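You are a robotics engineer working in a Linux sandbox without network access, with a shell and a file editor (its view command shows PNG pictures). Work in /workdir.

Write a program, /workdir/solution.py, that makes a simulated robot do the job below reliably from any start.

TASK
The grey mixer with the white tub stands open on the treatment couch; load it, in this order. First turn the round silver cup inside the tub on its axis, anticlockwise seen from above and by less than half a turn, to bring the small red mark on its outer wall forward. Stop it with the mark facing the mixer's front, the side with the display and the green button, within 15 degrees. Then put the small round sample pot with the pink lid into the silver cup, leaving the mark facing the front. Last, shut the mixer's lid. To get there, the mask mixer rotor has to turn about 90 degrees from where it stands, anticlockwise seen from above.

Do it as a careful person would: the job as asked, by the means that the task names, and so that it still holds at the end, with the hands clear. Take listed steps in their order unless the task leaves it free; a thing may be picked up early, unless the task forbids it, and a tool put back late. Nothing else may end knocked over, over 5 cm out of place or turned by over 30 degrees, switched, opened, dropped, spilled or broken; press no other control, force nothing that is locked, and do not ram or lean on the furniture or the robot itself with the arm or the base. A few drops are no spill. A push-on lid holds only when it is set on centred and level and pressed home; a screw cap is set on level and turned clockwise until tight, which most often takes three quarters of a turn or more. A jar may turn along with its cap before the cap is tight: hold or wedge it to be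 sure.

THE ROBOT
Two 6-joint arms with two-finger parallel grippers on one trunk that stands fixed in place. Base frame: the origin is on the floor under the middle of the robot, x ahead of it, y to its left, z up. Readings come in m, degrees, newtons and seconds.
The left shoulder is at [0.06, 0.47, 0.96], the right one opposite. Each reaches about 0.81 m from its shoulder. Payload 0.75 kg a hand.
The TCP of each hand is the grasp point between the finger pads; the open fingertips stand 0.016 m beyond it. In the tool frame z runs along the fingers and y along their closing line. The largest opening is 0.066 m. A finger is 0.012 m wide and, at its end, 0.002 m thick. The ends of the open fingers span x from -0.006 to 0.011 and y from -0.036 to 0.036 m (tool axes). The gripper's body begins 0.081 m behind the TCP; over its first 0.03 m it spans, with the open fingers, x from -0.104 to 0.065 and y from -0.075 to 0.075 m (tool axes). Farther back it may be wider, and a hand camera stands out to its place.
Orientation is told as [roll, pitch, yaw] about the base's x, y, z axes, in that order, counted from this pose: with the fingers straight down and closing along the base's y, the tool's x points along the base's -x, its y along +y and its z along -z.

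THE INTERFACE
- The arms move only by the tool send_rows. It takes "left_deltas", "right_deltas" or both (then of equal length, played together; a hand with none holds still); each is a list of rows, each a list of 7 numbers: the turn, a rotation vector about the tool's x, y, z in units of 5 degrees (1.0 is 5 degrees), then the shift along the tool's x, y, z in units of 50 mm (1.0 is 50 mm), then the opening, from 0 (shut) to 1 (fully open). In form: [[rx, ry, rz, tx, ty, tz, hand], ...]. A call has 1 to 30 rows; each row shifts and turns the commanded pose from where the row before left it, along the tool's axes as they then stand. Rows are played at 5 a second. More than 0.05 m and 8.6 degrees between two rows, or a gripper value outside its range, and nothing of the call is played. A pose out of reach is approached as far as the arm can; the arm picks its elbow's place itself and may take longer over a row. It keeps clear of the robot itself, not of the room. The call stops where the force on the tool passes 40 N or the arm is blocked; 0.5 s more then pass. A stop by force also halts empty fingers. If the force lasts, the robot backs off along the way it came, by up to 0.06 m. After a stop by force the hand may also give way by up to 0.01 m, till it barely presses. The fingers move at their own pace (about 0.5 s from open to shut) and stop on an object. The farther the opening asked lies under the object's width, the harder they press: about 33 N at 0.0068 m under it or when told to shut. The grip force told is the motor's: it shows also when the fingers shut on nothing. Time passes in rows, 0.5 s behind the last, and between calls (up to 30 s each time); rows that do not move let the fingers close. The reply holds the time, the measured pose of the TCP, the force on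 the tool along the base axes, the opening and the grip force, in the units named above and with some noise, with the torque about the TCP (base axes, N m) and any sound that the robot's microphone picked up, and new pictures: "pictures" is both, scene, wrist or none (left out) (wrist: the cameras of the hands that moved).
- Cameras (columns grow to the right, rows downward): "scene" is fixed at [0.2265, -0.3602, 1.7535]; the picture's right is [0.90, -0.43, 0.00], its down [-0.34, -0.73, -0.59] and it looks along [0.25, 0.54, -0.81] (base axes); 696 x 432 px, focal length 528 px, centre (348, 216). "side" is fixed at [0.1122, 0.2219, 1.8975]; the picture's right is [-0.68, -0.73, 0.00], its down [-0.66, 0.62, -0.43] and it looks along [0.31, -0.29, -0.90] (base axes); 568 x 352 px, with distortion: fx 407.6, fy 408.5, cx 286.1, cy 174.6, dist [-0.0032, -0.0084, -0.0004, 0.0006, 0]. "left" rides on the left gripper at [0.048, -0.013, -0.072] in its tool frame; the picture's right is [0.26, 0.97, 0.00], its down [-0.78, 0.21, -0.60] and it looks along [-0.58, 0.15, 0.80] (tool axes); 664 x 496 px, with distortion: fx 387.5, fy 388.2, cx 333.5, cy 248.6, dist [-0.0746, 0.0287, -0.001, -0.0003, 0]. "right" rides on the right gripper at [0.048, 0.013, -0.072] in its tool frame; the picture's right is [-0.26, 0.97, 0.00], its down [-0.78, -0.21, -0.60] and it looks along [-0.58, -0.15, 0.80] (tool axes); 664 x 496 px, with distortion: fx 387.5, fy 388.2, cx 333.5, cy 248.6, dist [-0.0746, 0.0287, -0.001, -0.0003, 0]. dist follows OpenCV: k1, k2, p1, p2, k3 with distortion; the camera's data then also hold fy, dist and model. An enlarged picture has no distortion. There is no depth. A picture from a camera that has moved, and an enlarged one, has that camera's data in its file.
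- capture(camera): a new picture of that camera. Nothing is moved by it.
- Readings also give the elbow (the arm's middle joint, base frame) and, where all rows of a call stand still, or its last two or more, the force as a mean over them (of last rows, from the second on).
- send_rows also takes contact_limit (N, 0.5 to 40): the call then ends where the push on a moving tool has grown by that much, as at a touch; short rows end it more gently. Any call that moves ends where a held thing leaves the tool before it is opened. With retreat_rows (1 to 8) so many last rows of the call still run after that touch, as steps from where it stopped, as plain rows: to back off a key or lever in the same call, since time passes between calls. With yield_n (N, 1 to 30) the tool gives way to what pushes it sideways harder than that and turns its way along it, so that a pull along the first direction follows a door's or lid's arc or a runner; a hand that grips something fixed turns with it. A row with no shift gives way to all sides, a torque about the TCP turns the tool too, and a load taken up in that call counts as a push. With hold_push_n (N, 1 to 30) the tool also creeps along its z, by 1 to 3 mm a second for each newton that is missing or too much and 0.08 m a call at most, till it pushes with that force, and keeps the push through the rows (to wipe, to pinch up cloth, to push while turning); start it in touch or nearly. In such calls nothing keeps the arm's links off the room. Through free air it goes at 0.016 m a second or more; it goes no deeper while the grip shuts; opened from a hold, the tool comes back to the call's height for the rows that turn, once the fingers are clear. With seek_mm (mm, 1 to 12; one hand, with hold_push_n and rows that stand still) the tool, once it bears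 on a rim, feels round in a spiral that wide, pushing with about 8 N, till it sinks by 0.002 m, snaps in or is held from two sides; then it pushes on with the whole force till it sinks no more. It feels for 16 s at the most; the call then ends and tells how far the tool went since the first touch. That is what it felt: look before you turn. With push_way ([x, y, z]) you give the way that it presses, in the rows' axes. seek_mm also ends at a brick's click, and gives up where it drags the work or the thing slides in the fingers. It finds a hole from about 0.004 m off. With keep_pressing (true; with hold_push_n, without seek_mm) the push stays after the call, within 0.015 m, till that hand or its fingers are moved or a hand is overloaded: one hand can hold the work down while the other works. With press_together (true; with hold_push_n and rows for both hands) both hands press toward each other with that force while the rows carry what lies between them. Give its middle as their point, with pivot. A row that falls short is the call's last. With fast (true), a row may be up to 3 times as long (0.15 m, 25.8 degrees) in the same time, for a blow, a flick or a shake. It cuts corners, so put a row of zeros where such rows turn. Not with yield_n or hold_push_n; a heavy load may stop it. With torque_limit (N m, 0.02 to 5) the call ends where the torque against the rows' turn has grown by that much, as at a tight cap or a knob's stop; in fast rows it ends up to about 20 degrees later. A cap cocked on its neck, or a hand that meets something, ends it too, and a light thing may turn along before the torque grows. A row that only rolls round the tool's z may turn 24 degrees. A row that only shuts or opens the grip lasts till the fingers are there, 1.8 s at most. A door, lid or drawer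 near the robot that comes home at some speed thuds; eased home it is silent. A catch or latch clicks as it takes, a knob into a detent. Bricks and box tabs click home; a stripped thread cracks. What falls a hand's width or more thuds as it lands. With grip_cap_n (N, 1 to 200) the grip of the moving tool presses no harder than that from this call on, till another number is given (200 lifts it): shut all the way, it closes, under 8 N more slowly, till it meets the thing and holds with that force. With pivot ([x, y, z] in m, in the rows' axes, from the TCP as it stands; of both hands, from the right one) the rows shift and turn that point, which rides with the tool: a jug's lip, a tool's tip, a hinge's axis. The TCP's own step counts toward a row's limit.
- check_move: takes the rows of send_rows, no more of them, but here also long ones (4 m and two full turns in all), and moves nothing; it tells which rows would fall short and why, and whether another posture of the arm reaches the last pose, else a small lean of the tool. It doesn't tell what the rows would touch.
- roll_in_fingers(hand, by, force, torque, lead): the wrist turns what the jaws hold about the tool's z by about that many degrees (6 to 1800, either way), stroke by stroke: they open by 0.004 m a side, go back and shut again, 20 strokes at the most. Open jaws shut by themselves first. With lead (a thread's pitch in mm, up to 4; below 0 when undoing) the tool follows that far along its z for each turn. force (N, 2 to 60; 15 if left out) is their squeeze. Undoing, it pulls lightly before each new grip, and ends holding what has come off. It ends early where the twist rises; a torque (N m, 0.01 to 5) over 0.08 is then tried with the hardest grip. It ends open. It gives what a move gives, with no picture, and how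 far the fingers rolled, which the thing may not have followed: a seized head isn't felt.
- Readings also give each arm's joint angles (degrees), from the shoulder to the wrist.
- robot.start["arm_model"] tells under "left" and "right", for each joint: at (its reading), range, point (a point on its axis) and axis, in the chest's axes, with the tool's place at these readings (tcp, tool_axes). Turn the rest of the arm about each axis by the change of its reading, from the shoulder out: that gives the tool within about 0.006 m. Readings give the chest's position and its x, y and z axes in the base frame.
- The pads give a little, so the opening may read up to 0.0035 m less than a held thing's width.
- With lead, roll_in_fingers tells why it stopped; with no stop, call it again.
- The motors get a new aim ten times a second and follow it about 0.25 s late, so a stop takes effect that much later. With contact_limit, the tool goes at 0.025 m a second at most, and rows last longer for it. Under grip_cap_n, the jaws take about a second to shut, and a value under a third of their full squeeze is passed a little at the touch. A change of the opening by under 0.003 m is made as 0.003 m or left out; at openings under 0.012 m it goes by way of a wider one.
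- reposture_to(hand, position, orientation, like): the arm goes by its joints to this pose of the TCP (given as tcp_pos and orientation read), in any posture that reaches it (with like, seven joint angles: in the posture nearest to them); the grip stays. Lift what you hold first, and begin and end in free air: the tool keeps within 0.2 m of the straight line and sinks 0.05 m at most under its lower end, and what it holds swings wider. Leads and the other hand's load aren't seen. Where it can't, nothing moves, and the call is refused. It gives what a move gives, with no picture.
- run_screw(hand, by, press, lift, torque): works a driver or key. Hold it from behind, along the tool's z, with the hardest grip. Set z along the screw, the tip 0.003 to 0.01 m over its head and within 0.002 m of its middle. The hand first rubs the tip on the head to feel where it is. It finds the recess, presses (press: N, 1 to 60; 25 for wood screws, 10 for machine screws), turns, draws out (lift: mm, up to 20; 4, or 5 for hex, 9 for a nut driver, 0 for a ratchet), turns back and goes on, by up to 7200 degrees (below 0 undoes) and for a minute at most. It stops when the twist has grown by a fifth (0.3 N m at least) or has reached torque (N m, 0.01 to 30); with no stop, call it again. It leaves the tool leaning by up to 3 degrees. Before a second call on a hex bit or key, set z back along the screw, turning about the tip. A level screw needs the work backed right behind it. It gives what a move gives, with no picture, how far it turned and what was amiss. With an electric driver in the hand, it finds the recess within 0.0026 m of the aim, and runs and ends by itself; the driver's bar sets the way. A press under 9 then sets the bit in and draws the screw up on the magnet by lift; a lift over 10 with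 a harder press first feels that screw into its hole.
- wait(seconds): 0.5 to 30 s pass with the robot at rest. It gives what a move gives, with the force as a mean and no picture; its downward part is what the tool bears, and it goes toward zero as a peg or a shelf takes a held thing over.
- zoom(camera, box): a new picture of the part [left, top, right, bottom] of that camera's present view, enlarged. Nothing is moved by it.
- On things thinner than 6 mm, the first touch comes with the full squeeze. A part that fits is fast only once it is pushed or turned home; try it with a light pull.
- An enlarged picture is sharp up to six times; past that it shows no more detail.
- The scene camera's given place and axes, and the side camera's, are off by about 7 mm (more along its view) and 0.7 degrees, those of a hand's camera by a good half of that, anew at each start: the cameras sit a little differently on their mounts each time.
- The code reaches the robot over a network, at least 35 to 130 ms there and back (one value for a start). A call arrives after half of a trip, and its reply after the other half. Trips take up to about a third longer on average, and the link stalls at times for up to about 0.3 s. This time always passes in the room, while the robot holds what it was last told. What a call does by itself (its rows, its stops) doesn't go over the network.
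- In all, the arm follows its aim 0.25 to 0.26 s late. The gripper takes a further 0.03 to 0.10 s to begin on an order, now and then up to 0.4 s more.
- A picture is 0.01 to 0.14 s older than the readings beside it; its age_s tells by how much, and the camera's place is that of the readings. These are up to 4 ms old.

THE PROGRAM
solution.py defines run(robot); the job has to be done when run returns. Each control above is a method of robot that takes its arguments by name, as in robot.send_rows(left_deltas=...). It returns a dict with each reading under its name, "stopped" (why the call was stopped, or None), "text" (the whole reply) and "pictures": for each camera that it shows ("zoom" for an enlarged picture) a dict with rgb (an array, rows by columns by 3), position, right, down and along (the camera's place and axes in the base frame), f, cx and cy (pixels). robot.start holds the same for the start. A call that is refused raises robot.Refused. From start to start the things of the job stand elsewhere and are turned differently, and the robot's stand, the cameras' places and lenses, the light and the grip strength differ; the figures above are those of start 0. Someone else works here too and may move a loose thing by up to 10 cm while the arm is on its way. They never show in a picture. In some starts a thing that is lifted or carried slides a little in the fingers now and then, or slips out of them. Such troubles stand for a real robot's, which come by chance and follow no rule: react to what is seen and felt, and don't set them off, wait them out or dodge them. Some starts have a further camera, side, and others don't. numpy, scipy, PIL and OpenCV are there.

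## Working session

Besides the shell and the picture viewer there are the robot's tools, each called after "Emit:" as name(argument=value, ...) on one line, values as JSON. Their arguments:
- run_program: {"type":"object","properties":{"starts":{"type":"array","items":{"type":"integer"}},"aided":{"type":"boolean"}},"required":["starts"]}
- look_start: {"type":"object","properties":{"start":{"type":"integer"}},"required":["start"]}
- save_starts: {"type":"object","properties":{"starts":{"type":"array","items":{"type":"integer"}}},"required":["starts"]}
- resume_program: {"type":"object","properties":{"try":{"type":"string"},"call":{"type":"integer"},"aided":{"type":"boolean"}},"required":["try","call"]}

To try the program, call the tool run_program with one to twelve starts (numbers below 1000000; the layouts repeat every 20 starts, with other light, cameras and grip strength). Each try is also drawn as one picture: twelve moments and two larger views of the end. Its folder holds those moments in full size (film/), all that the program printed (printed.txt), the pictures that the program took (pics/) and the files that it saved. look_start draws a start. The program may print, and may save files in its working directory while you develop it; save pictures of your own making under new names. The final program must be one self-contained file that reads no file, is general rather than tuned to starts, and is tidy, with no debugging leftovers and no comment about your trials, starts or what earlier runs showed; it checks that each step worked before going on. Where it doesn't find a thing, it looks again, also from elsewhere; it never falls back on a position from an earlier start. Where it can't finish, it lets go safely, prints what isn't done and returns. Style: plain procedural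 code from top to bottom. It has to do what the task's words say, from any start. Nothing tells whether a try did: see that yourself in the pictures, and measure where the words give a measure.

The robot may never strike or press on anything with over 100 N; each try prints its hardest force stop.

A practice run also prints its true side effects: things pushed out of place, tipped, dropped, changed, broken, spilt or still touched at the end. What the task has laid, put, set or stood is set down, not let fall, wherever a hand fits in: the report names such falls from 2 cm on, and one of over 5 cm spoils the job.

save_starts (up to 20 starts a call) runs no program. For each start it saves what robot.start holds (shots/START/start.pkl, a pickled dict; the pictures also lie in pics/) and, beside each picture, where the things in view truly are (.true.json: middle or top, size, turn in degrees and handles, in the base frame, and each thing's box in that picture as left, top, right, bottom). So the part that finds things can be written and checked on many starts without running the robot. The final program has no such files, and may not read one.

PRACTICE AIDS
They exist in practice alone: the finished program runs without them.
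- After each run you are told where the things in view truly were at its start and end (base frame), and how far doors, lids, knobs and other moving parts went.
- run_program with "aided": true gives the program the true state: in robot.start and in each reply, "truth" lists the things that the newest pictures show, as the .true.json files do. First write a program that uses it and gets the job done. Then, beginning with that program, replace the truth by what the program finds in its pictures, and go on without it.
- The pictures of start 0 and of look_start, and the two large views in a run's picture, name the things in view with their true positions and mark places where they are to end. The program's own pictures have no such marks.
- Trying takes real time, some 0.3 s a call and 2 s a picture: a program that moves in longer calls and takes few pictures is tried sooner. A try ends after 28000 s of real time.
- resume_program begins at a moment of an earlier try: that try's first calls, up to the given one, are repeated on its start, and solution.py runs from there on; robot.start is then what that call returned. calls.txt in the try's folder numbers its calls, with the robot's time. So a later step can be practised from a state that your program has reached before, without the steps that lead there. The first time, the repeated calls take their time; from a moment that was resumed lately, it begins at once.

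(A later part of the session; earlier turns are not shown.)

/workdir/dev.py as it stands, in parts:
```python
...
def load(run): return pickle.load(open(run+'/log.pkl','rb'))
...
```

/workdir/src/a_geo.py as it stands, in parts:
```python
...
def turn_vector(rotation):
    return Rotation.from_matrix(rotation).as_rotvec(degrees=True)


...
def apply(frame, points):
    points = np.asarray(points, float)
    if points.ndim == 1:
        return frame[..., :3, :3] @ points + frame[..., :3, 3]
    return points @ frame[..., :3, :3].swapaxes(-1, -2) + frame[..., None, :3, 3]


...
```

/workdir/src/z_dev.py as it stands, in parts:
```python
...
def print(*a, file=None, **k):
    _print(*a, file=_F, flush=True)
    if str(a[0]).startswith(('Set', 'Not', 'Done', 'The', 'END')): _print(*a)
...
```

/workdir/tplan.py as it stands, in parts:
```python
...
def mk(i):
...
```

```bash
cd /workdir && cat src/d_act.py; cat src/z_dev.py
```

```text
# ---------------------------------------------------------------- moving

def note(job, reply):
    """Keep what a reply tells about the arms."""
    for hand, arm in job.arms.items():
        if hand + "_tcp_pos" in reply:
            rotation = Rotation.from_euler("xyz", reply[hand + "_orientation"], degrees=True)
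            arm.read = pose(rotation.as_matrix() @ FINGERS_DOWN, reply[hand + "_tcp_pos"])
            arm.gap = reply[hand + "_finger_gap"]


def send(job, hand, poses, **limits):
    """Play one row for each pose. Returns why the arm stopped early, or None."""
    arm = job.arms[hand]
    path = [arm.read, *as_read(arm, np.array(poses))]
    steps = [inv(before) @ after for before, after in zip(path, path[1:])]
    rows = [np.r_[turn_vector(step[:3, :3]) / 5, step[:3, 3] / 0.05, arm.asked / FULL_GAP].tolist()
            for step in steps]
    for first in range(0, len(rows), 30):
        reply = job.robot.send_rows(**{hand + "_deltas": rows[first:first + 30]}, **limits)
        note(job, reply)
        if reply["stopped"]:
            return reply["stopped"]
    return None


def follow(job, hand, poses, **limits):
    stopped = send(job, hand, poses, **limits)
    if stopped:
        raise Setback(f"the {hand} hand was stopped: {stopped}")


def miss(arm, goal):
    """How far the tool is from a goal, a degree counting as a millimetre."""
    error = inv(where(arm)) @ goal
    return max(norm(error[:3, 3]), norm(turn_vector(error[:3, :3])) / 1000)


def reach(job, hand, goal, step=0.02, within=0.002):
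    """Go straight to a goal, then make up for what the soft joints leave of the way."""
    arm = job.arms[hand]
    for _ in range(4):
        follow(job, hand, line(where(arm), goal, step))
        if miss(arm, goal) < within:
            return
    if miss(arm, goal) > within + 0.008:
        raise Setback(f"the {hand} hand does not get to its goal")


def creep(job, hand, goal):
    """Go to a goal along its z in small, checked steps, which keeps the soft joints on the line."""
    arm = job.arms[hand]
    for _ in range(14):
        rest = (inv(goal) @ where(arm))[2, 3]
        follow(job, hand, line(where(arm), goal @ shift(z=rest - np.clip(rest, -0.004, 0.004))))
        if abs((inv(goal) @ where(arm))[2, 3]) < 0.0015:
            return


def travel(job, hand, goal, step=0.035, within=0.004):
    arm = job.arms[hand]
    for _ in range(3):
        if miss(arm, goal) < 0.025:
            break
        route = plan_route(job, hand, goal)
        moves = inv(route[:-1]) @ route[1:]
        rows = np.r_[0, np.cumsum(np.maximum(norm(moves[:, :3, 3], axis=1) / step,
                                             norm(turn_vector(moves[:, :3, :3]), axis=1) / 7))]
        poses = [route[0]]
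        for k in np.searchsorted(rows, np.linspace(0, rows[-1], int(rows[-1]) + 2)[1:] - 1e-9):
            poses += line(poses[-1], route[k], 0.048, 8.4)
        follow(job, hand, poses[1:])
    if miss(arm, goal) > within:
        reach(job, hand, goal, within=within)


def set_gap(job, hand, gap, force=200):
    arm = job.arms[hand]
    arm.asked = gap
    follow(job, hand, [where(arm)] * 4, grip_cap_n=force)


def rest_pose(arm):
    return links_for(arm, JOINTS_AT_REST)[2]


def park(job, hand):
    travel(job, hand, rest_pose(job.arms[hand]), within=0.03)


# ---------------------------------------------------------------- looking

def calibrate(job, hand, picture):
    """Find where a hand's camera truly sits by how it sees the fingertips."""
    arm = job.arms[hand]
    told = inv(arm.read) @ camera_pose(picture)
    fit = locate(view_of(picture, told), lambda eye: finger_outline(arm.gap), np.eye(4),
                 grid([0], *[around(0.011, 0.001)] * 3), (0.3, 0.3, 0.004, 0.004))
    if fit.share > arm.mount_share:
        arm.mount, arm.mount_share = inv(fit.pose) @ told, fit.share


def hand_view(job, hand, closer=None):
    """What a hand's camera sees past the fingers; enlarged round a point if one is given."""
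    arm = job.arms[hand]
    camera = where(arm) @ arm.mount
    if closer is None:
        picture = job.robot.capture(camera=hand)["pictures"][hand]
        if arm.mount_share < 0.8 and arm.asked == FULL_GAP:
            calibrate(job, hand, picture)
            camera = where(arm) @ arm.mount
    else:
        whole, (x, y, depth) = job.robot.start["pictures"][hand], apply(inv(camera), closer)
        size = np.array(whole["rgb"].shape[1::-1])
        middle = np.array([whole["cx"], whole["cy"]]) + whole["f"] * np.array([x, y]) / depth
        corner = np.clip(middle - size / 6, 0, size * 2 / 3)
        box = np.r_[corner, corner + size / 3].astype(int).tolist()
        picture = job.robot.zoom(camera=hand, box=box)["pictures"]["zoom"]
    view = view_of(picture, camera)
    for finger in finger_points(arm.gap):
        cover(view, apply(where(arm), finger))
    return view


def find_mixer(job):
    """Search the whole reach for the mixer, with the hands at three places in turn."""
    guesses = [pose(turn("z", yaw), [x, y, 0])
               for x, y, yaw in grid([0.32, 0.56], [-0.39, -0.13, 0.13, 0.39], around(90, 15))]
    trials = grid([-4, 4], around(0.15, 0.01), around(0.15, 0.01), [0])
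    for inward in (None, 0, 0.28):
        if inward is None:
            pictures = [job.robot.capture(camera=name)["pictures"][name]
                        for name in job.robot.start["pictures"] if name not in HANDS]
            views = [view_of(picture, camera_pose(picture)) for picture in pictures]
        else:
            for hand, arm in job.arms.items():
                goal = shift(-0.1 * inward, -inward * np.sign(arm.shoulder[1])) @ rest_pose(arm)
                reach(job, hand, goal, within=0.02)
            views = [hand_view(job, name) for name in HANDS]
        fits = []
        for view in views:
            rough = [locate(view, lambda eye: mixer_outline(eye, job.lid), guess, trials,
                            (0.7, 20, 0.3, 0.007)) for guess in guesses]
            fits += [locate(view, lambda eye: mixer_outline(eye, job.lid), fit.pose, np.zeros((1, 4)),
                            (0.7, 20, 0.3, 0.007)) for fit in sorted(rough, key=merit)[-6:]]
        best = max(fits, key=merit)
        if best.share > 0.62 and best.count > 70:
            yaw = np.degrees(np.arctan2(best.pose[1, 0], best.pose[0, 0]))
            job.mixer = pose(turn("z", yaw), apply(best.pose, [0, 0, CUP_Z]) * [1, 1, 0])
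            for arm in job.arms.values():
                arm.aligned = False
            return
    raise Setback("the mixer is not to be seen")


def align(job, hand, near=False, lids=()):
    """Correct a hand's reading by where its camera sees the mixer. Returns the corrected view.

    The lid is also tried at the given angles.
    """
    arm, view = job.arms[hand], hand_view(job, hand)
    distance = norm(view.camera[:3, 3] - apply(job.mixer, [0, 0, CUP_Z]))
    steps = around(0.02 if near else 0.06, 0.009 * distance)
    trials = grid([0] if near else around(6, 3), steps, steps, around(0.008, 0.004 if near else 0.008))
    sway = (1, 1, 0.005, 0.005) if near else (3, 3, 0.02, 0.01)
    fits = {lid: locate(view, lambda eye: mixer_outline(eye, lid), job.mixer, trials, sway)
            for lid in (job.lid, *lids)}
    lid = max(fits, key=lambda angle: merit(fits[angle]))
    fit = locate(view, lambda eye: mixer_outline(eye, lid), fits[lid].pose, np.zeros((1, 4)), sway)
    tool = job.mixer @ inv(fit.pose) @ where(arm)
    twist = tool[:3, :3] @ arm.read[:3, :3].T
    if fit.share < 0.5 or fit.count < 25 or norm(turn_vector(twist)) > 12:
        raise Setback("the mixer is not where it was")
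    job.lid, arm.twist, arm.offset = lid, twist, tool[:3, 3] - arm.read[:3, 3]
    if not near and (norm(arm.offset[:2]) > 0.015 or not any(a.aligned for a in job.arms.values())):
        job.mixer[:2, 3] -= arm.offset[:2]
        arm.offset[:2] = 0
        for other in job.arms.values():
            other.aligned = False
    arm.aligned = True
    view.camera = where(arm) @ arm.mount
    return view


def look_from(job, hand, eye, target):
    """Clear the other hand away and aim this one's camera; both points are in the mixer's frame."""
    park(job, HANDS[hand == "left"])
    job.arms[hand].asked = FULL_GAP
    travel(job, hand, plan_view(job, hand, eye, target), within=0.015)


def look_into_tub(job, hand, azimuth, lids=()):
    look_from(job, hand, turn("z", azimuth) @ [0.12, 0, 1.12], [0, 0, CUP_Z])
    return align(job, hand, lids=lids)


def take_over(job, hand):
    """Make a hand ready to work at the mixer."""
    park(job, HANDS[hand == "left"])
    if not job.arms[hand].aligned:
        look_into_tub(job, hand, 135 if hand == "left" else 200)


def nearer_first(job, point):
    return sorted(HANDS, key=lambda hand: norm(apply(job.mixer, point) - job.arms[hand].shoulder))


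def find_mark(job):
    """The mark's azimuth, looked for from several sides."""
    hand = nearer_first(job, [0, 0, CUP_Z])[0]
    for azimuth in (job.mark + 20 * np.sign(135 - job.mark), 135, 180, 90, 225, 45, 280):
        look_into_tub(job, hand, azimuth)
        mark = mark_in(hand_view(job, hand, apply(job.mixer, [0, 0, CUP_Z])), job.mixer)
        if mark is not None:
            job.mark = mark
            return mark
    raise Setback("the red mark is not to be seen")


def find_pot(job):
    """Where the pot stands on the couch, looked for all round the mixer."""
    for x, y in ((0, 0.2), (0, -0.2), (0, 0.36), (0, -0.36), (0.14, 0.16), (0.14, -0.16),
                 (-0.12, 0.14), (-0.12, -0.14), (-0.22, 0)):
        target = np.array([x, y, COUCH_Z])
        hand = nearer_first(job, target)[0]
        take_over(job, hand)
        look_from(job, hand, target + [-0.06, 0.2 * y, 0.32], target)
        foot = pot_in(hand_view(job, hand), apply(job.mixer, target), 0.2)
        if foot is not None and mixer_distance(apply(inv(job.mixer), foot), job.lid) > 0:
            return foot
    raise Setback("the pot is not to be seen")


def pot_is_in_cup(job):
    hand = nearer_first(job, [0, 0, CUP_Z])[0]
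    floor = apply(job.mixer, [0, 0, CUP_FLOOR_Z])
    for azimuth in (160, 220):
        look_into_tub(job, hand, azimuth)
        foot = pot_in(hand_view(job, hand), floor, 0.04)
        if foot is not None and norm(foot - floor) < CUP_INNER - POT_RADIUS + 0.004:
            return True
    return False


# ---------------------------------------------------------------- the three steps

def swing_cup(job, plan):
    """Spread the fingertips against the cup's inner wall and swing it round, stroke by stroke."""
    hand, arm = plan.hand, job.arms[plan.hand]
    take_over(job, hand)
    arm.asked = SLIM_GAP
    travel(job, hand, plan.first @ shift(z=-0.09))
    align(job, hand, near=True)
    for _ in range(plan.count):
        reach(job, hand, plan.first @ shift(z=-0.035), within=0.003)
        align(job, hand, near=True)
        reach(job, hand, plan.first, 0.012, 0.0015)
        set_gap(job, hand, FULL_GAP)
        start = where(arm)
        follow(job, hand, swung(job, start, np.linspace(0, plan.stroke, int(abs(plan.stroke) / 4) + 2)[1:]))
        set_gap(job, hand, SLIM_GAP)
        job.mark += plan.stroke
        reach(job, hand, swung(job, plan.first, plan.stroke) @ shift(z=-0.035), within=0.01)
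    reach(job, hand, where(arm) @ shift(z=-0.055), within=0.01)


def turn_cup(job, tolerance=MARK_TOLERANCE):
    for _ in range(5):
        rest = wrap(MARK_FRONT - ASKED_TURN - find_mark(job)) + ASKED_TURN
        if abs(rest) <= tolerance:
            return
        plan = min((plan_stroke(job, hand, rest) for hand in HANDS), key=lambda each: each.cost)
        if not np.isfinite(plan.cost):
            raise Setback("no hand reaches into the cup")
        swing_cup(job, plan)
    raise Setback("the mark does not come to the front")


def holds_pot(arm):
    return 0.016 < arm.gap < 0.04


def take_pot(job, plan, foot):
    """Pick the pot up, looking at it twice on the way. Returns False if it is not where it was."""
    hand, arm = plan.hand, job.arms[plan.hand]
    take_over(job, hand)
    arm.asked = PICK_GAP
    travel(job, hand, plan.take @ shift(z=-0.09))
    grasp, seen = plan.take, foot
    for height in (0.04, 0):
        seen = pot_in(hand_view(job, hand), seen, 0.04)
        if seen is None:
            return False
        grasp = shift(*(seen - foot)) @ plan.take
        if norm(seen - foot) > 0.012 and clearance(job, hand, grasp[None], PICK_GAP)[0] < 0.01:
            return False
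        reach(job, hand, grasp @ shift(z=-height), 0.012, 0.0015)
    set_gap(job, hand, 0, GRIP_FORCE)
    arm.taken_at = grasp
    reach(job, hand, grasp @ shift(z=-0.09), 0.012, 0.01)
    return True


def set_down(job, hand, put):
    """Lower the pot and let go of it. Returns False if it has left the fingers on the way."""
    arm, into_cup = job.arms[hand], norm(put[:2, 3] - job.mixer[:2, 3]) < CUP_INNER
    travel(job, hand, put @ shift(z=-0.11), 0.025)
    for height in (0.06, 0.018):
        if not holds_pot(arm):
            return False
        if into_cup:
            align(job, hand, near=True)
        reach(job, hand, put @ shift(z=-height), 0.012, 0.004)
    creep(job, hand, put)
    set_gap(job, hand, arm.gap + (0.008 if into_cup else 0.02))
    arm.taken_at = None
    creep(job, hand, put @ shift(z=-0.014))
    reach(job, hand, put @ shift(z=-0.11), 0.012, 0.01)
    return True


def load_pot(job):
    for _ in range(8):
        foot = find_pot(job)
        plan = plan_carry(job, foot)
        arm = job.arms[plan.hand]
        if not take_pot(job, plan, foot):
            continue
        delivered = holds_pot(arm) and set_down(job, plan.hand, plan.put)
        arm.taken_at = None
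        if (plan.spot is None or not delivered) and pot_is_in_cup(job):
            turn_cup(job, 2 * MARK_TOLERANCE)
            return
    raise Setback("the pot does not get into the cup")


def shut_lid(job):
    for _ in range(3):
        costs = {hand: plan_push(job, hand)[0] for hand in HANDS}
        hand = min(costs, key=costs.get)
        if not np.isfinite(costs[hand]):
            raise Setback("no hand reaches behind the lid")
        take_over(job, hand)
        arm, path = job.arms[hand], plan_push(job, hand)[1]
        arm.asked = 0
        travel(job, hand, path[0])
        reach(job, hand, path[1], within=0.004)
        follow(job, hand, [each for k in range(1, len(path) - 1)
                           for each in line(path[k], path[k + 1], 0.006 if k < len(path) - 3 else 0.002, 3)])
        send(job, hand, line(where(arm), shift(z=-0.012) @ path[-1], 0.003), contact_limit=LID_PRESS)
        job.lid = 0
        reach(job, hand, shift(z=0.06) @ path[-1], within=0.015)
        look_from(job, hand, [-0.15, 0.2 if hand == "left" else -0.2, 1.08], [-0.02, 0, TUB_Z])
        align(job, hand, lids=(2, 4, 7, 10, 15, 20, 30, 40, 50, 60, 70, 80, 85, 90))
        if job.lid <= 2:
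            return
    raise Setback("the lid does not stay shut")


# ---------------------------------------------------------------- the job

def clear_hands(job):
    """Put back what is held, back out of the mixer and take both hands to their rest."""
    for hand, arm in job.arms.items():
        try:
            if arm.taken_at is not None and holds_pot(arm):
                reach(job, hand, where(arm) @ shift(z=-max(0, 0.93 - arm.read[2, 3])), within=0.02)
                set_down(job, hand, arm.taken_at)
            arm.taken_at = None
            if arm.read[2, 3] < 0.91:
                set_gap(job, hand, min(arm.asked, SLIM_GAP) or SLIM_GAP)
                send(job, hand, line(where(arm), where(arm) @ shift(z=-0.08), 0.015))
            park(job, hand)
        except (Setback, job.robot.Refused) as trouble:
            print(f"The {hand} hand could not be cleared: {trouble}")


def run(robot):
    job = SimpleNamespace(robot=robot, mixer=None, lid=85, mark=MARK_FRONT - ASKED_TURN, arms={})
    for hand in HANDS:
        shoulder = np.add(robot.start["chest position"], robot.start["arm_model"][hand]["point"][1])
        job.arms[hand] = SimpleNamespace(shoulder=shoulder, twist=np.eye(3), offset=np.zeros(3),
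                                         aligned=False, mount_share=-1, asked=FULL_GAP, taken_at=None)
    note(job, robot.start)
    for hand in HANDS:
        calibrate(job, hand, robot.start["pictures"][hand])

    steps = [("turn the cup's mark to the front", turn_cup),
             ("put the sample pot into the cup", load_pot),
             ("shut the lid", shut_lid)]
    setbacks, must_search = 0, True
    while steps and setbacks < 6:
        try:
            if must_search:
                find_mixer(job)
            steps[0][1](job)
            steps, must_search = steps[1:], False
        except (Setback, robot.Refused) as trouble:
            print(f"Setback ({steps[0][0]}): {trouble}")
            setbacks, must_search = setbacks + 1, True
            if job.mixer is not None:
                clear_hands(job)
    if job.mixer is not None:
        clear_hands(job)
    print("Not done: " + "; ".join(name for name, _ in steps) if steps else "Done.")


# ---- dev harness
import pickle as _pk, time as _tm, traceback as _tb
_F = open('full.txt', 'w'); _print = print
def print(*a, file=None, **k):
    _print(*a, file=_F, flush=True)
    if str(a[0]).startswith(('Set', 'Not', 'Done', 'The', 'END')): _print(*a)
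_LOG = []; _ST = dict(truth={}, n=0, t=0, job=None)
def _tr(name):
    return _ST['truth'].get(name, {})
class _Robot:
    def __init__(s, r):
        s.r = r; s.start = r.start; s.Refused = r.Refused; s._see(r.start)
    def _see(s, rep):
        for t in rep.get('truth', []) or []: _ST['truth'][t['name']] = t
        _ST['t'] = rep.get('time', _ST['t'])
    def __getattr__(s, name):
        def call(**kw):
            _ST['n'] += 1
            rep = getattr(s.r, name)(**kw); s._see(rep)
            if name == 'send_rows':
                h = 'left' if 'left_deltas' in kw else 'right'
                extra = [l for l in rep['text'].split('\n') if not l.startswith(('left', 'right', 'time', 'chest', 'truth', 'stopped')) and l.strip()]
                print('      #%d t%.1f %s n%d' % (_ST['n'], _ST['t'], h[0], len(kw[h + '_deltas'])), rep[h + '_tcp_pos'], 'F', rep[h + '_force'], 'g', rep[h + '_finger_gap'], rep[h + '_grasp_force'], 'q', [int(q) for q in rep[h + '_joint angles']], 'R', _tr('mask mixer rotor').get('now'), (rep['stopped'] or '')[:150], ' '.join(extra)[:200])
            return rep
        return call
def _draw(view, outline, P):
    im = (255 * view.tone[..., ::-1] ** 1.5).astype(np.uint8).copy()
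    px, _ = traced(view, outline(apply(inv(P), view.camera[:3, 3])), P)
    for u, f in zip(px, view.free[cells_of(view, px)]):
        if abs(u).max() < 3000: cv2.circle(im, tuple(np.int32(u * 8)), 8, (0, 255, 0) if f else (255, 0, 0), -1, cv2.LINE_AA, 3)
    return im
def _save(tag, im): cv2.imwrite('o%03d_%s.jpg' % (_ST['n'], tag), im, [cv2.IMWRITE_JPEG_QUALITY, 88])
def _keep(tag, view, **kw):
    _LOG.append(dict(tag=tag, n=_ST['n'], rgb=view.rgb8, free=view.free.copy(), f=view.f, centre=view.centre, camera=view.camera.copy(), truth=dict(_ST['truth']), **kw))
def _wrap(name, after=None, before=None):
    f = globals()[name]
    def g(*a, **k):
        if before: before(*a, **k)
        r = f(*a, **k)
        if after: after(r, *a, **k)
        return r
    globals()[name] = g
def _vo(r, picture, camera):
    r.rgb8 = {k: v for k, v in picture.items()}
_wrap('view_of', _vo)
def _lo(r, view, outline, guess, trials, sway):
    _ST['fit'] = (r, view, outline, view.camera.copy()); _ST.setdefault('fits', []).append(r)
_wrap('locate', _lo)
def _r(v, k=1): return np.round(np.asarray(v) * 1000, k).tolist()
def _fm(r, job):
    _ST['job'] = job; t = _tr('mask mixer rotor').get('pivot')
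    print('MIXER', np.round(job.mixer[:2, 3], 3), 'yaw %.1f' % turn_vector(job.mixer[:3, :3])[2], t, ['%.2f' % a.mount_share for a in job.arms.values()])
_wrap('find_mixer', _fm)
_align = align
def align(job, hand, near=False, lids=()):
    arm = job.arms[hand]; before = where(arm); M = job.mixer.copy(); lid = job.lid
    try:
        return _align(job, hand, near, lids)
    finally:
        fit, view, outline, cam = _ST['fit']; c = view.camera; view.camera = cam
        _save('align', _draw(view, outline, fit.pose)); _keep('align', view, mixer=M, near=near, lid=lid, fit=fit.pose); view.camera = c
        print('   align #%d' % _ST['n'], hand, 'near' if near else 'far', 'n%.0f s%.2f' % (fit.count, fit.share), 'off', _r(arm.offset), 'tw', np.round(turn_vector(arm.twist), 1).tolist(), 'jump', _r(where(arm)[:3, 3] - before[:3, 3]), 'lid', job.lid, 'M', np.round(job.mixer[:2, 3], 4).tolist(), _tr('mask mixer rotor').get('pivot'), _tr('mask mixer lid').get('now'))
def _mk(r, view, mixer):
    now = _tr('mask mixer rotor').get('now')
    print('MARK #%d' % _ST['n'], r, 'true', None if now is None else now - 90)
    im = _draw(view, lambda e: ring(MARK_Z, MARK_RADIUS, MARK_RADIUS, 36), mixer)
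    if r is not None: cv2.circle(im, tuple(np.int32(pixels_of(view, apply(mixer, turn('z', r) @ [MARK_RADIUS + .008, 0, MARK_Z])))), 4, (0, 255, 255), -1)
    _save('mark', im); _keep('mark', view, mixer=mixer.copy(), result=r)
_wrap('mark_in', _mk)
def _pb(*a): _ST['fits'] = []
def _pi(r, view, middle, reach):
    fits = sorted(_ST['fits'], key=merit)[::-1]; t = _tr('sample pot of cream')
    print('POT #%d' % _ST['n'], None if r is None else np.round(r, 4).tolist(), t.get('centre'), t.get('tilt'), ['%.0f/%.2f%s' % (f.count, f.share, 'p' * int(has_pink_lid(view, f))) for f in fits[:4]])
    _save('pot', _draw(view, pot_outline, shift(*r) if r is not None else fits[0].pose if fits else shift(*middle))); _keep('pot', view, middle=middle, reach=reach, result=r, mixer=_ST['job'].mixer.copy())
_wrap('pot_in', _pi, _pb)
def _desc(job, h, P, gap):
    L = inv(job.mixer) @ P; q = joints_for(job.arms[h], P)
    return 'lean%3.0f@%4.0f hd%4.0f cl%3.0f b%3.0f r%4.0f z%.3f' % (np.degrees(np.arccos(np.clip(-L[2, 2], -1, 1))), np.degrees(np.arctan2(-L[1, 2], -L[0, 2])) % 360, np.degrees(np.arctan2(-L[1, 0], -L[0, 0])) % 360, 1000 * clearance(job, h, P[None], gap)[0], q[2], q[5], P[2, 3])
_wrap('swing_cup', None, lambda job, p: print('SWING', p.hand, '%.1f' % p.cost, p.count, '%.1f' % p.stroke, _desc(job, p.hand, p.first, .06)))
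_wrap('plan_carry', lambda p, job, foot: print('CARRY', p.hand, '%.1f' % p.cost, _desc(job, p.hand, p.take, PICK_GAP), '->', _desc(job, p.hand, p.put, SLIM_GAP), p.spot))
def _re(r, job, hand, goal, *a, **k):
    if miss(job.arms[hand], goal) > .003: print('     reach miss', _r(where(job.arms[hand])[:3, 3] - goal[:3, 3]), '%.1f' % (1000 * miss(job.arms[hand], goal)))
_wrap('reach', _re)
_wrap('clear_hands', None, lambda job: _tb.print_exc(limit=-4, file=_F) if __import__('sys').exc_info()[0] else None)
_wrap('shut_lid', None, lambda job: print('LID'))
_run = run
def run(robot):
    t = _tm.process_time()
    try:
        _run(_Robot(robot))
    finally:
        print('END t=%.0f calls=%d cpu=%.0f' % (_ST['t'], _ST['n'], _tm.process_time() - t))
        _pk.dump(_LOG, open('log.pkl', 'wb'))
```

```bash
cd /workdir && cat rl.py; cat tplan.py; cat mont.py; cat summ.py; ls runs; sed -n '/#51/,/#104/p' runs/007_start0/full.txt | cut -c1-230
```

```text
import pickle,sys,glob,time
exec(open('src/a_geo.py').read()+open('src/b_see.py').read())
from mont import montage
def logs(run): return pickle.load(open(f'runs/{run}/log.pkl','rb'))
def V(e):
    v=view_of(e['rgb'],e['camera']);v.free=e['free'].copy();return v
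def draw(view,outline,P,im=None,k=1,col=(0,255,0)):
    if im is None: im=cv2.resize((255*view.tone[...,::-1]**1.5).astype(np.uint8),None,fx=k,fy=k,interpolation=cv2.INTER_CUBIC)
    e=outline(apply(inv(P),view.camera[:3,3]));px,_=traced(view,e,P)
    for u,f in zip(px,view.free[cells_of(view,px)]):
        if abs(u).max()<3000: cv2.circle(im,tuple(np.int32(((u+.5)*k-.5)*8)),8,col if f else (255,0,0),-1,cv2.LINE_AA,3)
    return im
def crop(view,outline,P,half,size=320,dz=.01):
    r=half*view.f/norm(view.camera[:3,3]-P[:3,3]);k=size/2/r;u=pixels_of(view,P[:3,3]+[0,0,dz])
    im=np.pad(draw(view,outline,P,k=k),((size,size),(size,size),(0,0)));x,y=np.clip(np.int32(u*k)+size//2,0,[im.shape[1]-size,im.shape[0]-size]);return im[y:y+size,x:x+size]
import pickle,json,glob,time,sys
exec(open('src/a_geo.py').read()+open('src/c_plan.py').read())
def mk(i):
    s=pickle.load(open(f'shots/{i}/start.pkl','rb'));T={}
    for f in glob.glob(f'shots/{i}/pics/*.true.json'):
        for t in json.load(open(f))['things']: T[t['name']]=t
    c=T['mask mixer rotor']['pivot']
    job=SimpleNamespace(mixer=pose(turn('z',T['mask mixer rotor cup']['yaw']-90),[c[0],c[1],0]),lid=85,arms={})
    for h in HANDS:
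        aim=pose(Rotation.from_euler('xyz',s[h+'_orientation'],degrees=True).as_matrix()@FINGERS_DOWN,s[h+'_tcp_pos']);p=s['pictures'][h]
        job.arms[h]=SimpleNamespace(shoulder=np.array([.06,.47 if h=='left' else -.47,.96]),read=aim,twist=np.eye(3),offset=np.zeros(3),mount=inv(aim)@pose(np.c_[p['right'],p['down'],p['along']],p['position']))
    foot=np.array(T['sample pot of cream']['centre']);foot[2]=COUCH_Z
    return s,job,foot
def desc(job,h,P,gap):
    L=inv(job.mixer)@P;q=joints_for(job.arms[h],P)
    return 'lean%3.0f@%4.0f hd%4.0f cl%3.0f b%3.0f r%4.0f z%.3f'%(np.degrees(np.arccos(np.clip(-L[2,2],-1,1))),np.degrees(np.arctan2(-L[1,2],-L[0,2]))%360,np.degrees(np.arctan2(-L[1,0],-L[0,0]))%360,1000*clearance(job,h,P[None],gap)[0],q[2],q[5],P[2,3])
if __name__=='__main__':
  for i in map(int,sys.argv[1:]):
    s,job,foot=mk(i);t=time.time()
    if i==0:
        for h in HANDS: q=joints_for(job.arms[h],job.arms[h].read);print(np.round(q,1),s[h+'_joint angles'],abs(links_for(job.arms[h],q)[2]-job.arms[h].read).max())
    st={h:plan_stroke(job,h,95) for h in HANDS};h=min(st,key=lambda h:st[h].cost)
    pu={g:plan_push(job,g) for g in HANDS};g=min(pu,key=lambda h:pu[h][0])
    print(i,'turn',h[0],'%.1f'%st[h].cost,st[h].count,desc(job,h,st[h].first,.06),'| lid',g[0],[round(float(pu[k][0]),1) for k in HANDS],desc(job,g,pu[g][1][2],None)[:30])
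    for k in range(3):
        p=plan_carry(job,foot)
        print('     ',p.hand[0],'%.1f'%p.cost,desc(job,p.hand,p.take,PICK_GAP)[:-7],'->',desc(job,p.hand,p.put,SLIM_GAP),None if p.spot is None else np.round(apply(inv(job.mixer),p.spot)[:2],3),'%.1fs'%(time.time()-t))
        if p.spot is None: break
        foot=p.spot
import sys,cv2,numpy as np
def montage(ims,cols,w=None,labels=None,h=None):
    if w is None: w=ims[0].shape[1]
    if h is None: h=int(round(ims[0].shape[0]*w/ims[0].shape[1]))
    rows=(len(ims)+cols-1)//cols
    M=np.zeros((rows*h,cols*w,3),np.uint8)
    for i,im in enumerate(ims):
        s=min(w/im.shape[1],h/im.shape[0])
        t=cv2.resize(im,(min(w,int(round(im.shape[1]*s))),min(h,int(round(im.shape[0]*s)))),interpolation=cv2.INTER_AREA if s<1 else cv2.INTER_CUBIC)
        if labels: cv2.putText(t,str(labels[i]),(4,16),0,0.5,(0,255,255),1,cv2.LINE_AA)
        M[i//cols*h:i//cols*h+t.shape[0],i%cols*w:i%cols*w+t.shape[1]]=t
    return M
if __name__=='__main__':
    out,cols,w=sys.argv[1],int(sys.argv[2]),int(sys.argv[3])
    fs=sys.argv[4:]
    cv2.imwrite(out,montage([cv2.imread(f) for f in fs],cols,w,[f.replace('/pics','').replace('.png','')[-28:] for f in fs]))
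import pickle,json,glob,sys
import numpy as np
for i in sys.argv[1:]:
    s=pickle.load(open(f'shots/{i}/start.pkl','rb'))
    T={}
    vis={}
    for f in glob.glob(f'shots/{i}/pics/*.true.json'):
        for t in json.load(open(f))['things']:
            T[t['name']]=t
            if 'box' in t: vis.setdefault(t['name'],[]).append(f.split('_')[-1][:-10])
    m=T.get('mask mixer',{});r=T.get('mask mixer rotor',{});p=T.get('sample pot of cream',{});l=T.get('mask mixer lid',{});c=T.get('mask mixer rotor cup',{})
    print(i,'mix',m.get('centre'),m.get('size'),m.get('yaw'),m.get('foot_top_z'),'rot',r.get('centre'),r.get('now'),c.get('yaw'),c.get('size'),'pot',p.get('centre'),p.get('size'),'lid',l.get('now'),l.get('pivot'),l.get('handles'))
    print('    L',s['left_tcp_pos'],s['left_orientation'],'R',s['right_tcp_pos'],s['right_orientation'],'chest',s['chest position'],list(s['pictures']),s['pictures']['scene']['position'],'pot in',vis.get('sample pot of cream'),[k for k in T if 'mixer' not in k and 'pot' not in k], s['arm_model']['left']['point'][1])
002_start0
003_start10
004_start14
004_start2
005_start2
006_start2
007_start0
007_start1
007_start10
007_start9
POT #51 None [0.43, 0.217, 0.749] 0 ['24/0.43p', '22/0.41p', '22/0.41p', '22/0.39p']
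      #52 t97.4 l n13 [0.303, 0.4765, 1.1951] F [12.4, -0.5, 11.4] g 0.066 0.1 q [-3, -17, 0, 81, 2, 114, -2] R 268.3  
      #53 t99.9 r n9 [0.4042, -0.3147, 0.9783] F [2.0, -0.6, 5.9] g 0.066 0.1 q [21, 13, 0, 89, 5, 90, -9] R 268.3  
POT #54 [0.3015, -0.1463, 0.7391] [0.43, 0.217, 0.749] 0 ['29/0.54p', '27/0.48', '26/0.46p', '20/0.45p']
Setback (put the sample pot into the cup): no way to carry the pot from where it lies
Traceback (most recent call last):
  File "solution.py", line 1085, in run
    steps[0][1](job)
    ~~~~~~~~~~~^^^^^
  File "solution.py", line 1014, in load_pot
    plan = plan_carry(job, foot)
  File "solution.py", line 1135, in g
    r = f(*a, **k)
  File "solution.py", line 624, in plan_carry
    raise Setback("no way to carry the pot from where it lies")
<run_path>.Setback: no way to carry the pot from where it lies
      #55 t105.8 r n9 [0.3113, -0.4679, 1.1812] F [2.1, 1.1, -7.9] g 0.066 0.0 q [0, -14, 0, 82, 0, 114, 0] R 268.3  
MIXER [ 0.448 -0.108] yaw -0.2 [0.44, -0.1, 0.8] ['0.93', '0.99']
      #58 t115.5 l n18 [0.3827, -0.04, 1.0345] F [-12.3, 17.7, -4.2] g 0.066 0.1 q [51, 26, 0, 65, 24, 53, 94] R 268.3  
   align #59 left far n129 s0.73 off [0.0, 0.0, 3.9] tw [-1.8, -0.4, -0.9] jump [1.4, -7.3, -1.0] lid 85 M [0.4385, -0.1017] [0.44, -0.1, 0.8] 85.0
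      #60 t117.9 l n6 [0.3977, 0.1301, 0.9626] F [14.5, -12.4, -1.8] g 0.066 0.1 q [34, 13, 0, 97, 32, 53, 76] R 268.3  
      #61 t118.6 l n1 [0.3948, 0.1379, 0.9752] F [14.7, -11.3, -2.1] g 0.066 0.1 q [34, 11, 0, 98, 32, 53, 76] R 268.3  
POT #62 [0.4279, 0.216, 0.7421] [0.43, 0.217, 0.749] 0 ['37/0.68p', '25/0.48p', '22/0.41', '21/0.38']
CARRY left 6.8 lean  0@ 180 hd 360 cl162 b 83 r -37 z0.765 -> lean  0@ 180 hd 360 cl 21 b 69 r -58 z0.763 [0.3289594  0.05866149 0.74      ]
      #63 t125.8 l n11 [0.4307, 0.218, 0.8644] F [-13.6, 10.4, -2.3] g 0.0561 0.1 q [34, 25, 0, 92, -1, 62, 36] R 268.3  
      #64 t126.6 l n1 [0.4297, 0.2176, 0.852] F [-13.4, 10.3, 2.8] g 0.0561 0.1 q [34, 27, 0, 91, -1, 62, 36] R 268.3  
POT #65 [0.4322, 0.218, 0.7439] [0.43, 0.217, 0.749] 0 ['34/0.65p']
      #66 t128.4 l n5 [0.4376, 0.2129, 0.8061] F [-2.3, 1.5, 6.0] g 0.0561 0.1 q [34, 33, 0, 91, -1, 56, 35] R 268.3  
      #67 t129.2 l n1 [0.4353, 0.2171, 0.8009] F [5.3, -3.6, 3.8] g 0.0561 0.1 q [34, 33, 0, 92, -1, 55, 35] R 268.3  
      #68 t130.0 l n1 [0.4358, 0.219, 0.8001] F [3.3, -4.5, 1.8] g 0.0561 0.0 q [34, 33, 0, 92, -1, 55, 35] R 268.3  
      #69 t130.7 l n1 [0.4348, 0.2199, 0.8001] F [1.0, -0.5, -1.7] g 0.0561 0.2 q [34, 33, 0, 92, -1, 55, 36] R 268.3  
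     reach miss [-0.4, 1.9, -2.9] 3.4
POT #70 [0.4307, 0.2179, 0.7432] [0.43, 0.217, 0.749] 0 ['29/0.56p']
      #71 t132.4 l n4 [0.4362, 0.2172, 0.771] F [4.1, -2.1, 5.2] g 0.0561 0.0 q [34, 36, 0, 93, -1, 50, 36] R 268.3  
      #72 t133.2 l n1 [0.4335, 0.2188, 0.7617] F [0.7, 0.2, 6.8] g 0.0561 0.1 q [34, 37, 0, 93, -1, 50, 36] R 268.3  
      #73 t135.9 l n4 [0.4327, 0.2188, 0.7608] F [-1.0, 1.3, 6.7] g 0.0297 12.8 q [34, 38, 0, 93, -1, 50, 36] R 268.3  
      #74 t138.1 l n8 [0.427, 0.2216, 0.8302] F [-1.9, 1.3, -10.5] g 0.0297 12.9 q [34, 30, 0, 91, -1, 61, 36] R 268.3  
      #75 t139.1 l n2 [0.4328, 0.2176, 0.8518] F [-2.5, 1.1, -10.0] g 0.0297 12.7 q [34, 28, 0, 91, -1, 62, 36] R 268.3  
      #76 t141.4 l n8 [0.3361, 0.0584, 0.8882] F [-11.5, 17.9, -1.6] g 0.0297 12.9 q [56, 32, 0, 76, -1, 71, 58] R 268.3  
      #77 t142.1 l n1 [0.3317, 0.0586, 0.8709] F [-6.6, 9.5, 3.6] g 0.0297 12.9 q [56, 34, 0, 76, 0, 71, 58] R 268.3  
      #78 t143.7 l n5 [0.3334, 0.0553, 0.8217] F [2.3, -4.8, 5.8] g 0.0297 13.3 q [56, 38, 0, 78, 0, 64, 57] R 268.3  
      #79 t144.7 l n1 [0.3314, 0.0585, 0.8172] F [-2.1, 2.6, 4.3] g 0.0297 13.2 q [56, 38, 0, 78, 0, 64, 58] R 268.3  
      #80 t146.1 l n4 [0.3317, 0.0589, 0.7796] F [1.4, -3.0, 5.8] g 0.0297 12.6 q [56, 42, 0, 79, 0, 59, 58] R 268.3  
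      #81 t146.9 l n1 [0.3324, 0.0581, 0.7754] F [1.6, -2.9, 5.0] g 0.0297 12.8 q [56, 42, 0, 80, 0, 58, 57] R 268.3  
      #82 t147.7 l n1 [0.3324, 0.059, 0.7713] F [2.5, -4.4, 4.9] g 0.0297 13.5 q [56, 43, 0, 80, 0, 57, 57] R 268.3  
      #83 t148.4 l n1 [0.331, 0.0612, 0.7647] F [-5.8, 9.5, 4.6] g 0.0297 12.5 q [56, 44, 0, 80, 0, 57, 58] R 268.3  
      #84 t149.2 l n1 [0.3307, 0.0616, 0.76] F [-9.9, 13.6, 5.6] g 0.0297 12.7 q [56, 44, 0, 80, 0, 57, 58] R 268.3  
      #85 t151.6 l n4 [0.3304, 0.0618, 0.7602] F [-4.5, 7.4, -0.5] g 0.0495 0.0 q [56, 44, 0, 80, 0, 57, 58] R 268.3  heard: thud
      #86 t152.4 l n1 [0.3332, 0.058, 0.7627] F [-8.9, 14.9, 4.8] g 0.0495 0.1 q [56, 44, 0, 79, 0, 57, 58] R 268.3  
      #87 t153.2 l n1 [0.3325, 0.0574, 0.763] F [-1.6, 2.7, -0.1] g 0.0495 0.0 q [56, 44, 0, 79, 0, 57, 57] R 268.3  
      #88 t154.2 l n1 [0.3309, 0.0595, 0.7609] F [9.5, -13.5, -4.1] g 0.0495 0.1 q [56, 44, 0, 80, 0, 57, 57] R 268.3  
      #89 t155.0 l n1 [0.33, 0.0609, 0.7601] F [0.3, -0.2, -6.0] g 0.0495 0.0 q [56, 44, 0, 80, 0, 57, 58] R 268.3  
      #90 t155.7 l n1 [0.33, 0.0608, 0.7603] F [2.5, -4.1, -8.9] g 0.0495 0.0 q [56, 44, 0, 80, 0, 57, 57] R 268.3  
      #91 t156.5 l n1 [0.3321, 0.0606, 0.7627] F [3.9, -6.3, -8.9] g 0.0495 0.1 q [56, 44, 0, 80, -1, 57, 58] R 268.3  
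      #92 t157.3 l n1 [0.3326, 0.059, 0.7646] F [-0.7, 3.0, -9.9] g 0.0495 0.0 q [56, 44, 0, 80, -1, 57, 58] R 268.3  
      #93 t158.1 l n1 [0.3309, 0.0567, 0.7688] F [1.4, -3.7, -8.8] g 0.0495 0.1 q [56, 43, 0, 80, 0, 57, 57] R 268.3  
      #94 t158.8 l n1 [0.3323, 0.0558, 0.7753] F [8.1, -13.2, -7.8] g 0.0495 0.1 q [56, 43, 0, 80, 0, 57, 57] R 268.3  
      #95 t159.6 l n1 [0.332, 0.0575, 0.7755] F [4.7, -8.7, -7.9] g 0.0495 0.0 q [56, 42, 0, 80, 0, 58, 57] R 268.3  
      #96 t160.4 l n1 [0.3325, 0.0585, 0.7758] F [4.1, -8.6, -5.7] g 0.0495 0.1 q [56, 42, 0, 80, 0, 58, 57] R 268.3  
      #97 t161.2 l n1 [0.3326, 0.0587, 0.7759] F [6.8, -11.5, -4.0] g 0.0495 0.0 q [56, 42, 0, 80, 0, 58, 58] R 268.3  
      #98 t162.0 l n1 [0.3327, 0.0587, 0.776] F [-1.6, 2.0, -2.4] g 0.0495 0.1 q [56, 42, 0, 80, 0, 58, 58] R 268.3  
      #99 t162.8 l n1 [0.3336, 0.059, 0.7761] F [-2.9, 4.6, -1.1] g 0.0495 0.1 q [56, 42, 0, 80, -1, 58, 58] R 268.3  
      #100 t165.0 l n8 [0.329, 0.0619, 0.8528] F [-1.2, 2.5, -9.4] g 0.0495 0.1 q [56, 35, 0, 76, 0, 70, 57] R 268.3  
      #101 t165.9 l n2 [0.3312, 0.0576, 0.8686] F [-1.1, 1.3, -8.9] g 0.0495 0.0 q [56, 34, 0, 75, 0, 72, 57] R 268.3  
      #102 t167.8 l n6 [0.4024, 0.135, 0.9819] F [17.1, -12.1, 0.6] g 0.0657 0.1 q [33, 19, 0, 82, 28, 73, 53] R 268.3  
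POT #103 [0.2933, 0.2199, 0.735] [0.136, 0.148, 0.055] 180 ['25/0.46p', '21/0.46', '22/0.39', '21/0.37']
CARRY left 6.8 lean  0@ 180 hd 360 cl 58 b109 r -49 z0.758 -> lean  0@ 180 hd 360 cl 21 b 69 r -58 z0.763 [0.3289594  0.05866149 0.74      ]
      #104 t173.9 l n6 [0.2946, 0.2189, 0.8484] F [12.0, -13.2, -4.8] g 0.0554 0.0 q [47, 11, 0, 118, -1, 51, 49] R 268.3  
```

```bash
cd /workdir && ls runs/007_start0 runs/007_start0/film | head -80; python mont.py /tmp/m.png 2 800 runs/007_start0/o062_pot.jpg runs/007_start0/o103_pot.jpg start0/pics/000_scene.png start0/pics/000_side.png
```

```text
runs/007_start0:
calls.txt
film
film.png
full.txt
log.pkl
o004_align.jpg
o005_mark.jpg
o008_align.jpg
o012_align.jpg
o022_align.jpg
o034_align.jpg
o035_mark.jpg
o039_align.jpg
o042_pot.jpg
o045_pot.jpg
o048_pot.jpg
o051_pot.jpg
o054_pot.jpg
o059_align.jpg
o062_pot.jpg
o065_pot.jpg
o070_pot.jpg
o103_pot.jpg
o107_pot.jpg
o109_pot.jpg
o112_align.jpg
o114_pot.jpg
o118_pot.jpg
o122_pot.jpg
o125_pot.jpg
o130_align.jpg
o133_pot.jpg
o136_align.jpg
o138_pot.jpg
o143_align.jpg
o146_pot.jpg
o149_align.jpg
o151_pot.jpg
o155_pot.jpg
o159_pot.jpg
o162_pot.jpg
o165_pot.jpg
o168_pot.jpg
o171_pot.jpg
o174_pot.jpg
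o179_align.jpg
o181_pot.jpg
o184_align.jpg
o186_pot.jpg
o189_pot.jpg
o192_pot.jpg
o195_pot.jpg
o198_pot.jpg
o201_pot.jpg
o204_pot.jpg
o206_pot.jpg
o211_pot.jpg
o213_pot.jpg
o217_pot.jpg
o220_pot.jpg
o223_pot.jpg
o226_pot.jpg
o229_pot.jpg
o234_align.jpg
o237_pot.jpg
o240_align.jpg
o242_pot.jpg
o245_pot.jpg
o248_pot.jpg
o251_pot.jpg
o254_pot.jpg
pics
printed.txt
solution.py

runs/007_start0/film:
00_0s.png
01_24s.png
02_53s.png
```

View /tmp/m.png

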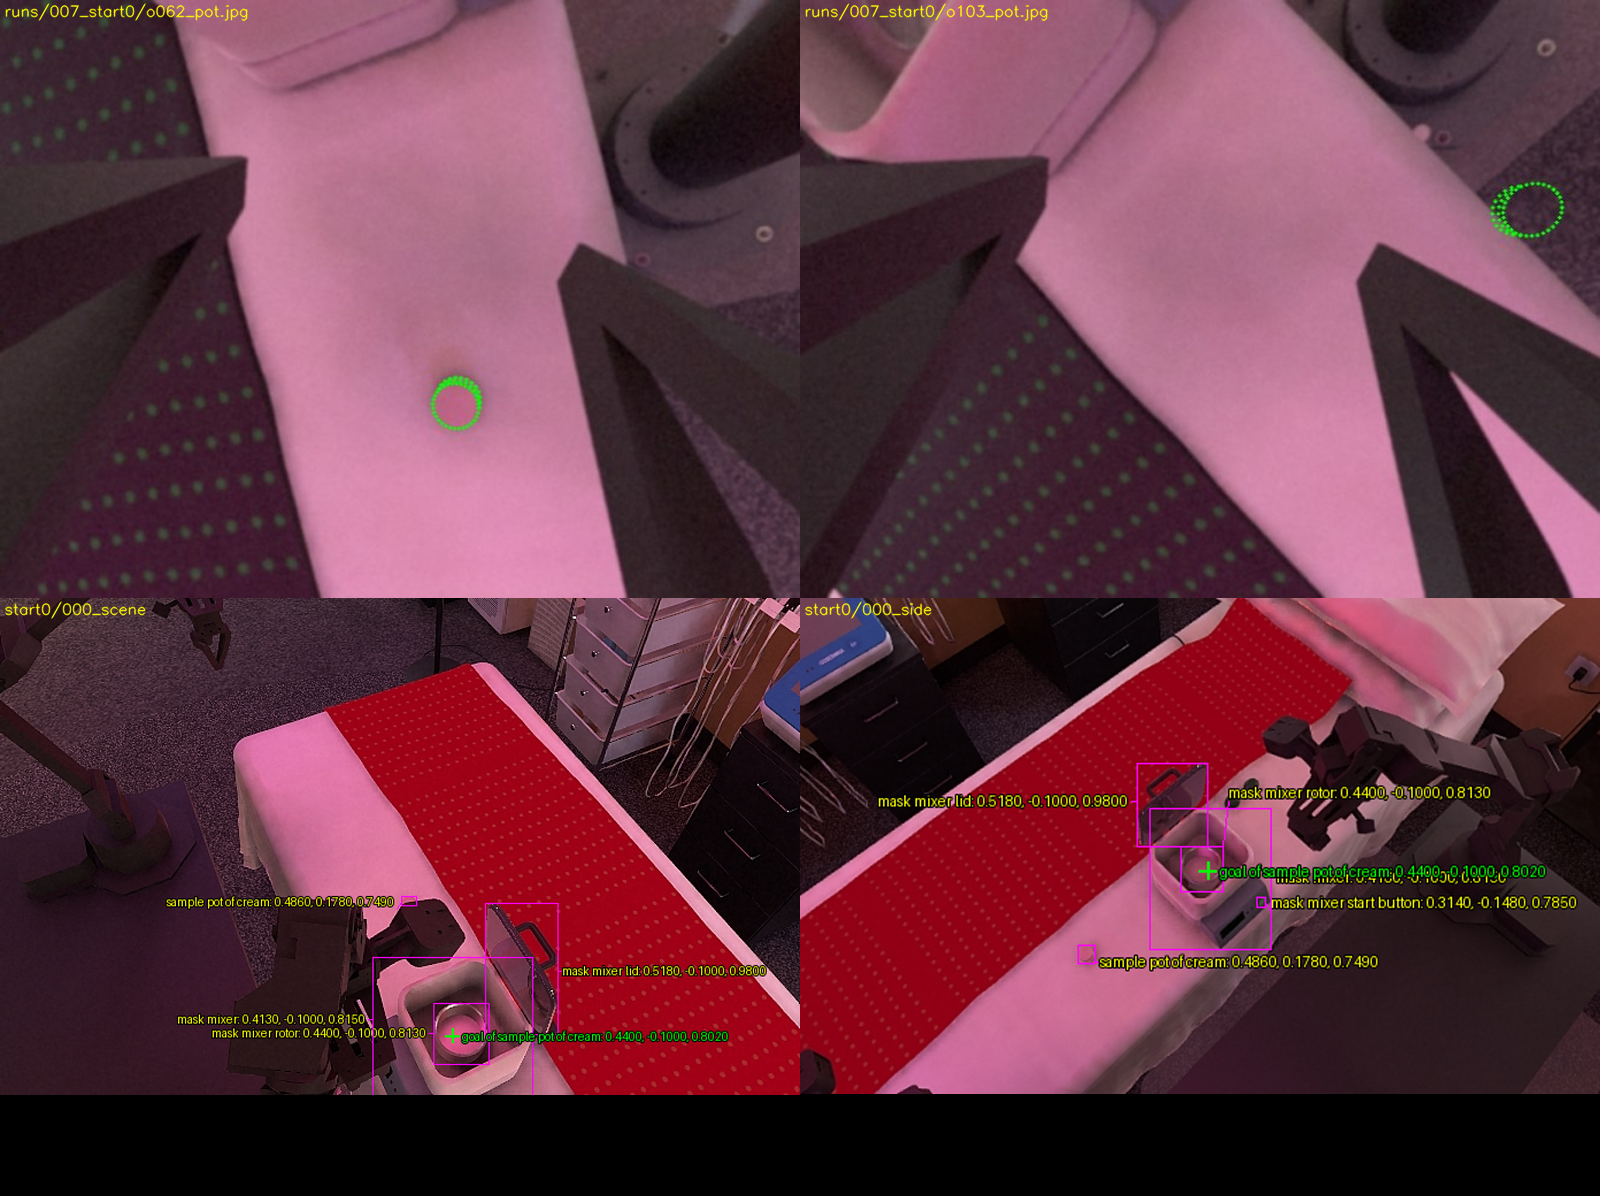

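```bash
cd /workdir && cat > /tmp/a.py <<'E'
from tplan import *
for i in range(20):
    s,job,foot=mk(i)
    T={}
    for f in glob.glob(f'shots/{i}/pics/*.true.json'):
        J=json.load(open(f))
        for t in J['things']: T[t['name']]=t
    print(i,np.round(job.mixer[:2,3],3),round(turn_vector(job.mixer[:3,:3])[2]),'pot uv',np.round(apply(inv(job.mixer),foot)[:2],3),'xy',foot[:2],[ (k,np.round(apply(inv(job.mixer),T[k]['centre'])[:2],2).tolist()) for k in T if 'mixer' not in k and 'pot' not in k and 'centre' in T[k]])
print(J.keys()); print(T['mask mixer'], T['sample pot of cream'])
E
PYTHONPATH=. python /tmp/a.py; cat runs/007_start0/printed.txt | tail -20
```

```text
Setback (put the sample pot into the cup): no way to carry the pot from where it lies
Setback (put the sample pot into the cup): no way to carry the pot from where it lies
Setback (put the sample pot into the cup): no way to carry the pot from where it lies
Setback (put the sample pot into the cup): no way to carry the pot from where it lies
Setback (put the sample pot into the cup): no way to carry the pot from where it lies
Setback (put the sample pot into the cup): no way to carry the pot from where it lies
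Not done: put the sample pot into the cup; shut the lid
END t=501 calls=255 cpu=101Traceback (most recent call last):
  File "/tmp/a.py", line 1, in <module>
    from tplan import *
  File "/workdir/tplan.py", line 2, in <module>
    exec(open('src/a_geo.py').read()+open('src/c_plan.py').read())
    ~~~~^^^^^^^^^^^^^^^^^^^^^^^^^^^^^^^^^^^^^^^^^^^^^^^^^^^^^^^^^^
  File "<string>", line 9, in <module>
ModuleNotFoundError: No module named 'cv2'
```

```bash
cd /workdir && echo $PYTHONPATH; which python; cp /tmp/a.py t_uv.py; python t_uv.py
```

```text
/bin/python
0 [ 0.44 -0.1 ] 0 pot uv [0.046 0.278] xy [0.486 0.178] []
1 [0.453 0.028] 45 pot uv [0.014 0.124] xy [0.375 0.126] []
2 [ 0.39 -0.15] 0 pot uv [-0.003  0.216] xy [0.387 0.066] []
3 [ 0.44 -0.15] 0 pot uv [-0.084  0.208] xy [0.356 0.058] []
4 [ 0.44 -0.15] 0 pot uv [0.019 0.266] xy [0.459 0.116] []
5 [ 0.49 -0.05] 0 pot uv [-0.015  0.14 ] xy [0.475 0.09 ] []
6 [ 0.44 -0.1 ] 0 pot uv [-0.028  0.204] xy [0.412 0.104] []
7 [ 0.39 -0.15] 0 pot uv [0.019 0.27 ] xy [0.409 0.12 ] []
8 [ 0.44 -0.1 ] 0 pot uv [0.029 0.227] xy [0.469 0.127] []
9 [ 0.523 -0.042] 45 pot uv [0.   0.14] xy [0.424 0.057] []
10 [0.347 0.276] 45 pot uv [0.014 0.127] xy [0.267 0.376] []
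11 [ 0.44 -0.1 ] 0 pot uv [-0.068  0.114] xy [0.372 0.014] []
12 [ 0.49 -0.05] 0 pot uv [0.07  0.261] xy [0.56  0.211] []
13 [ 0.44 -0.05] 0 pot uv [0.083 0.277] xy [0.523 0.227] []
14 [ 0.49 -0.15] 0 pot uv [-0.01  0.28] xy [0.48 0.13] []
15 [ 0.44 -0.1 ] 0 pot uv [0.058 0.256] xy [0.498 0.156] []
16 [ 0.44 -0.1 ] 0 pot uv [0.057 0.147] xy [0.497 0.047] []
17 [ 0.44 -0.05] 0 pot uv [-0.024  0.178] xy [0.416 0.128] []
18 [ 0.44 -0.05] 0 pot uv [0.065 0.164] xy [0.505 0.114] []
19 [ 0.39 -0.15] 0 pot uv [-0.087  0.152] xy [0.303 0.002] []
dict_keys(['time_s', 'things'])Traceback (most recent call last):
  File "/workdir/t_uv.py", line 9, in <module>
    print(J.keys()); print(T['mask mixer'], T['sample pot of cream'])
                           ~^^^^^^^^^^^^^^
KeyError: 'mask mixer'
```

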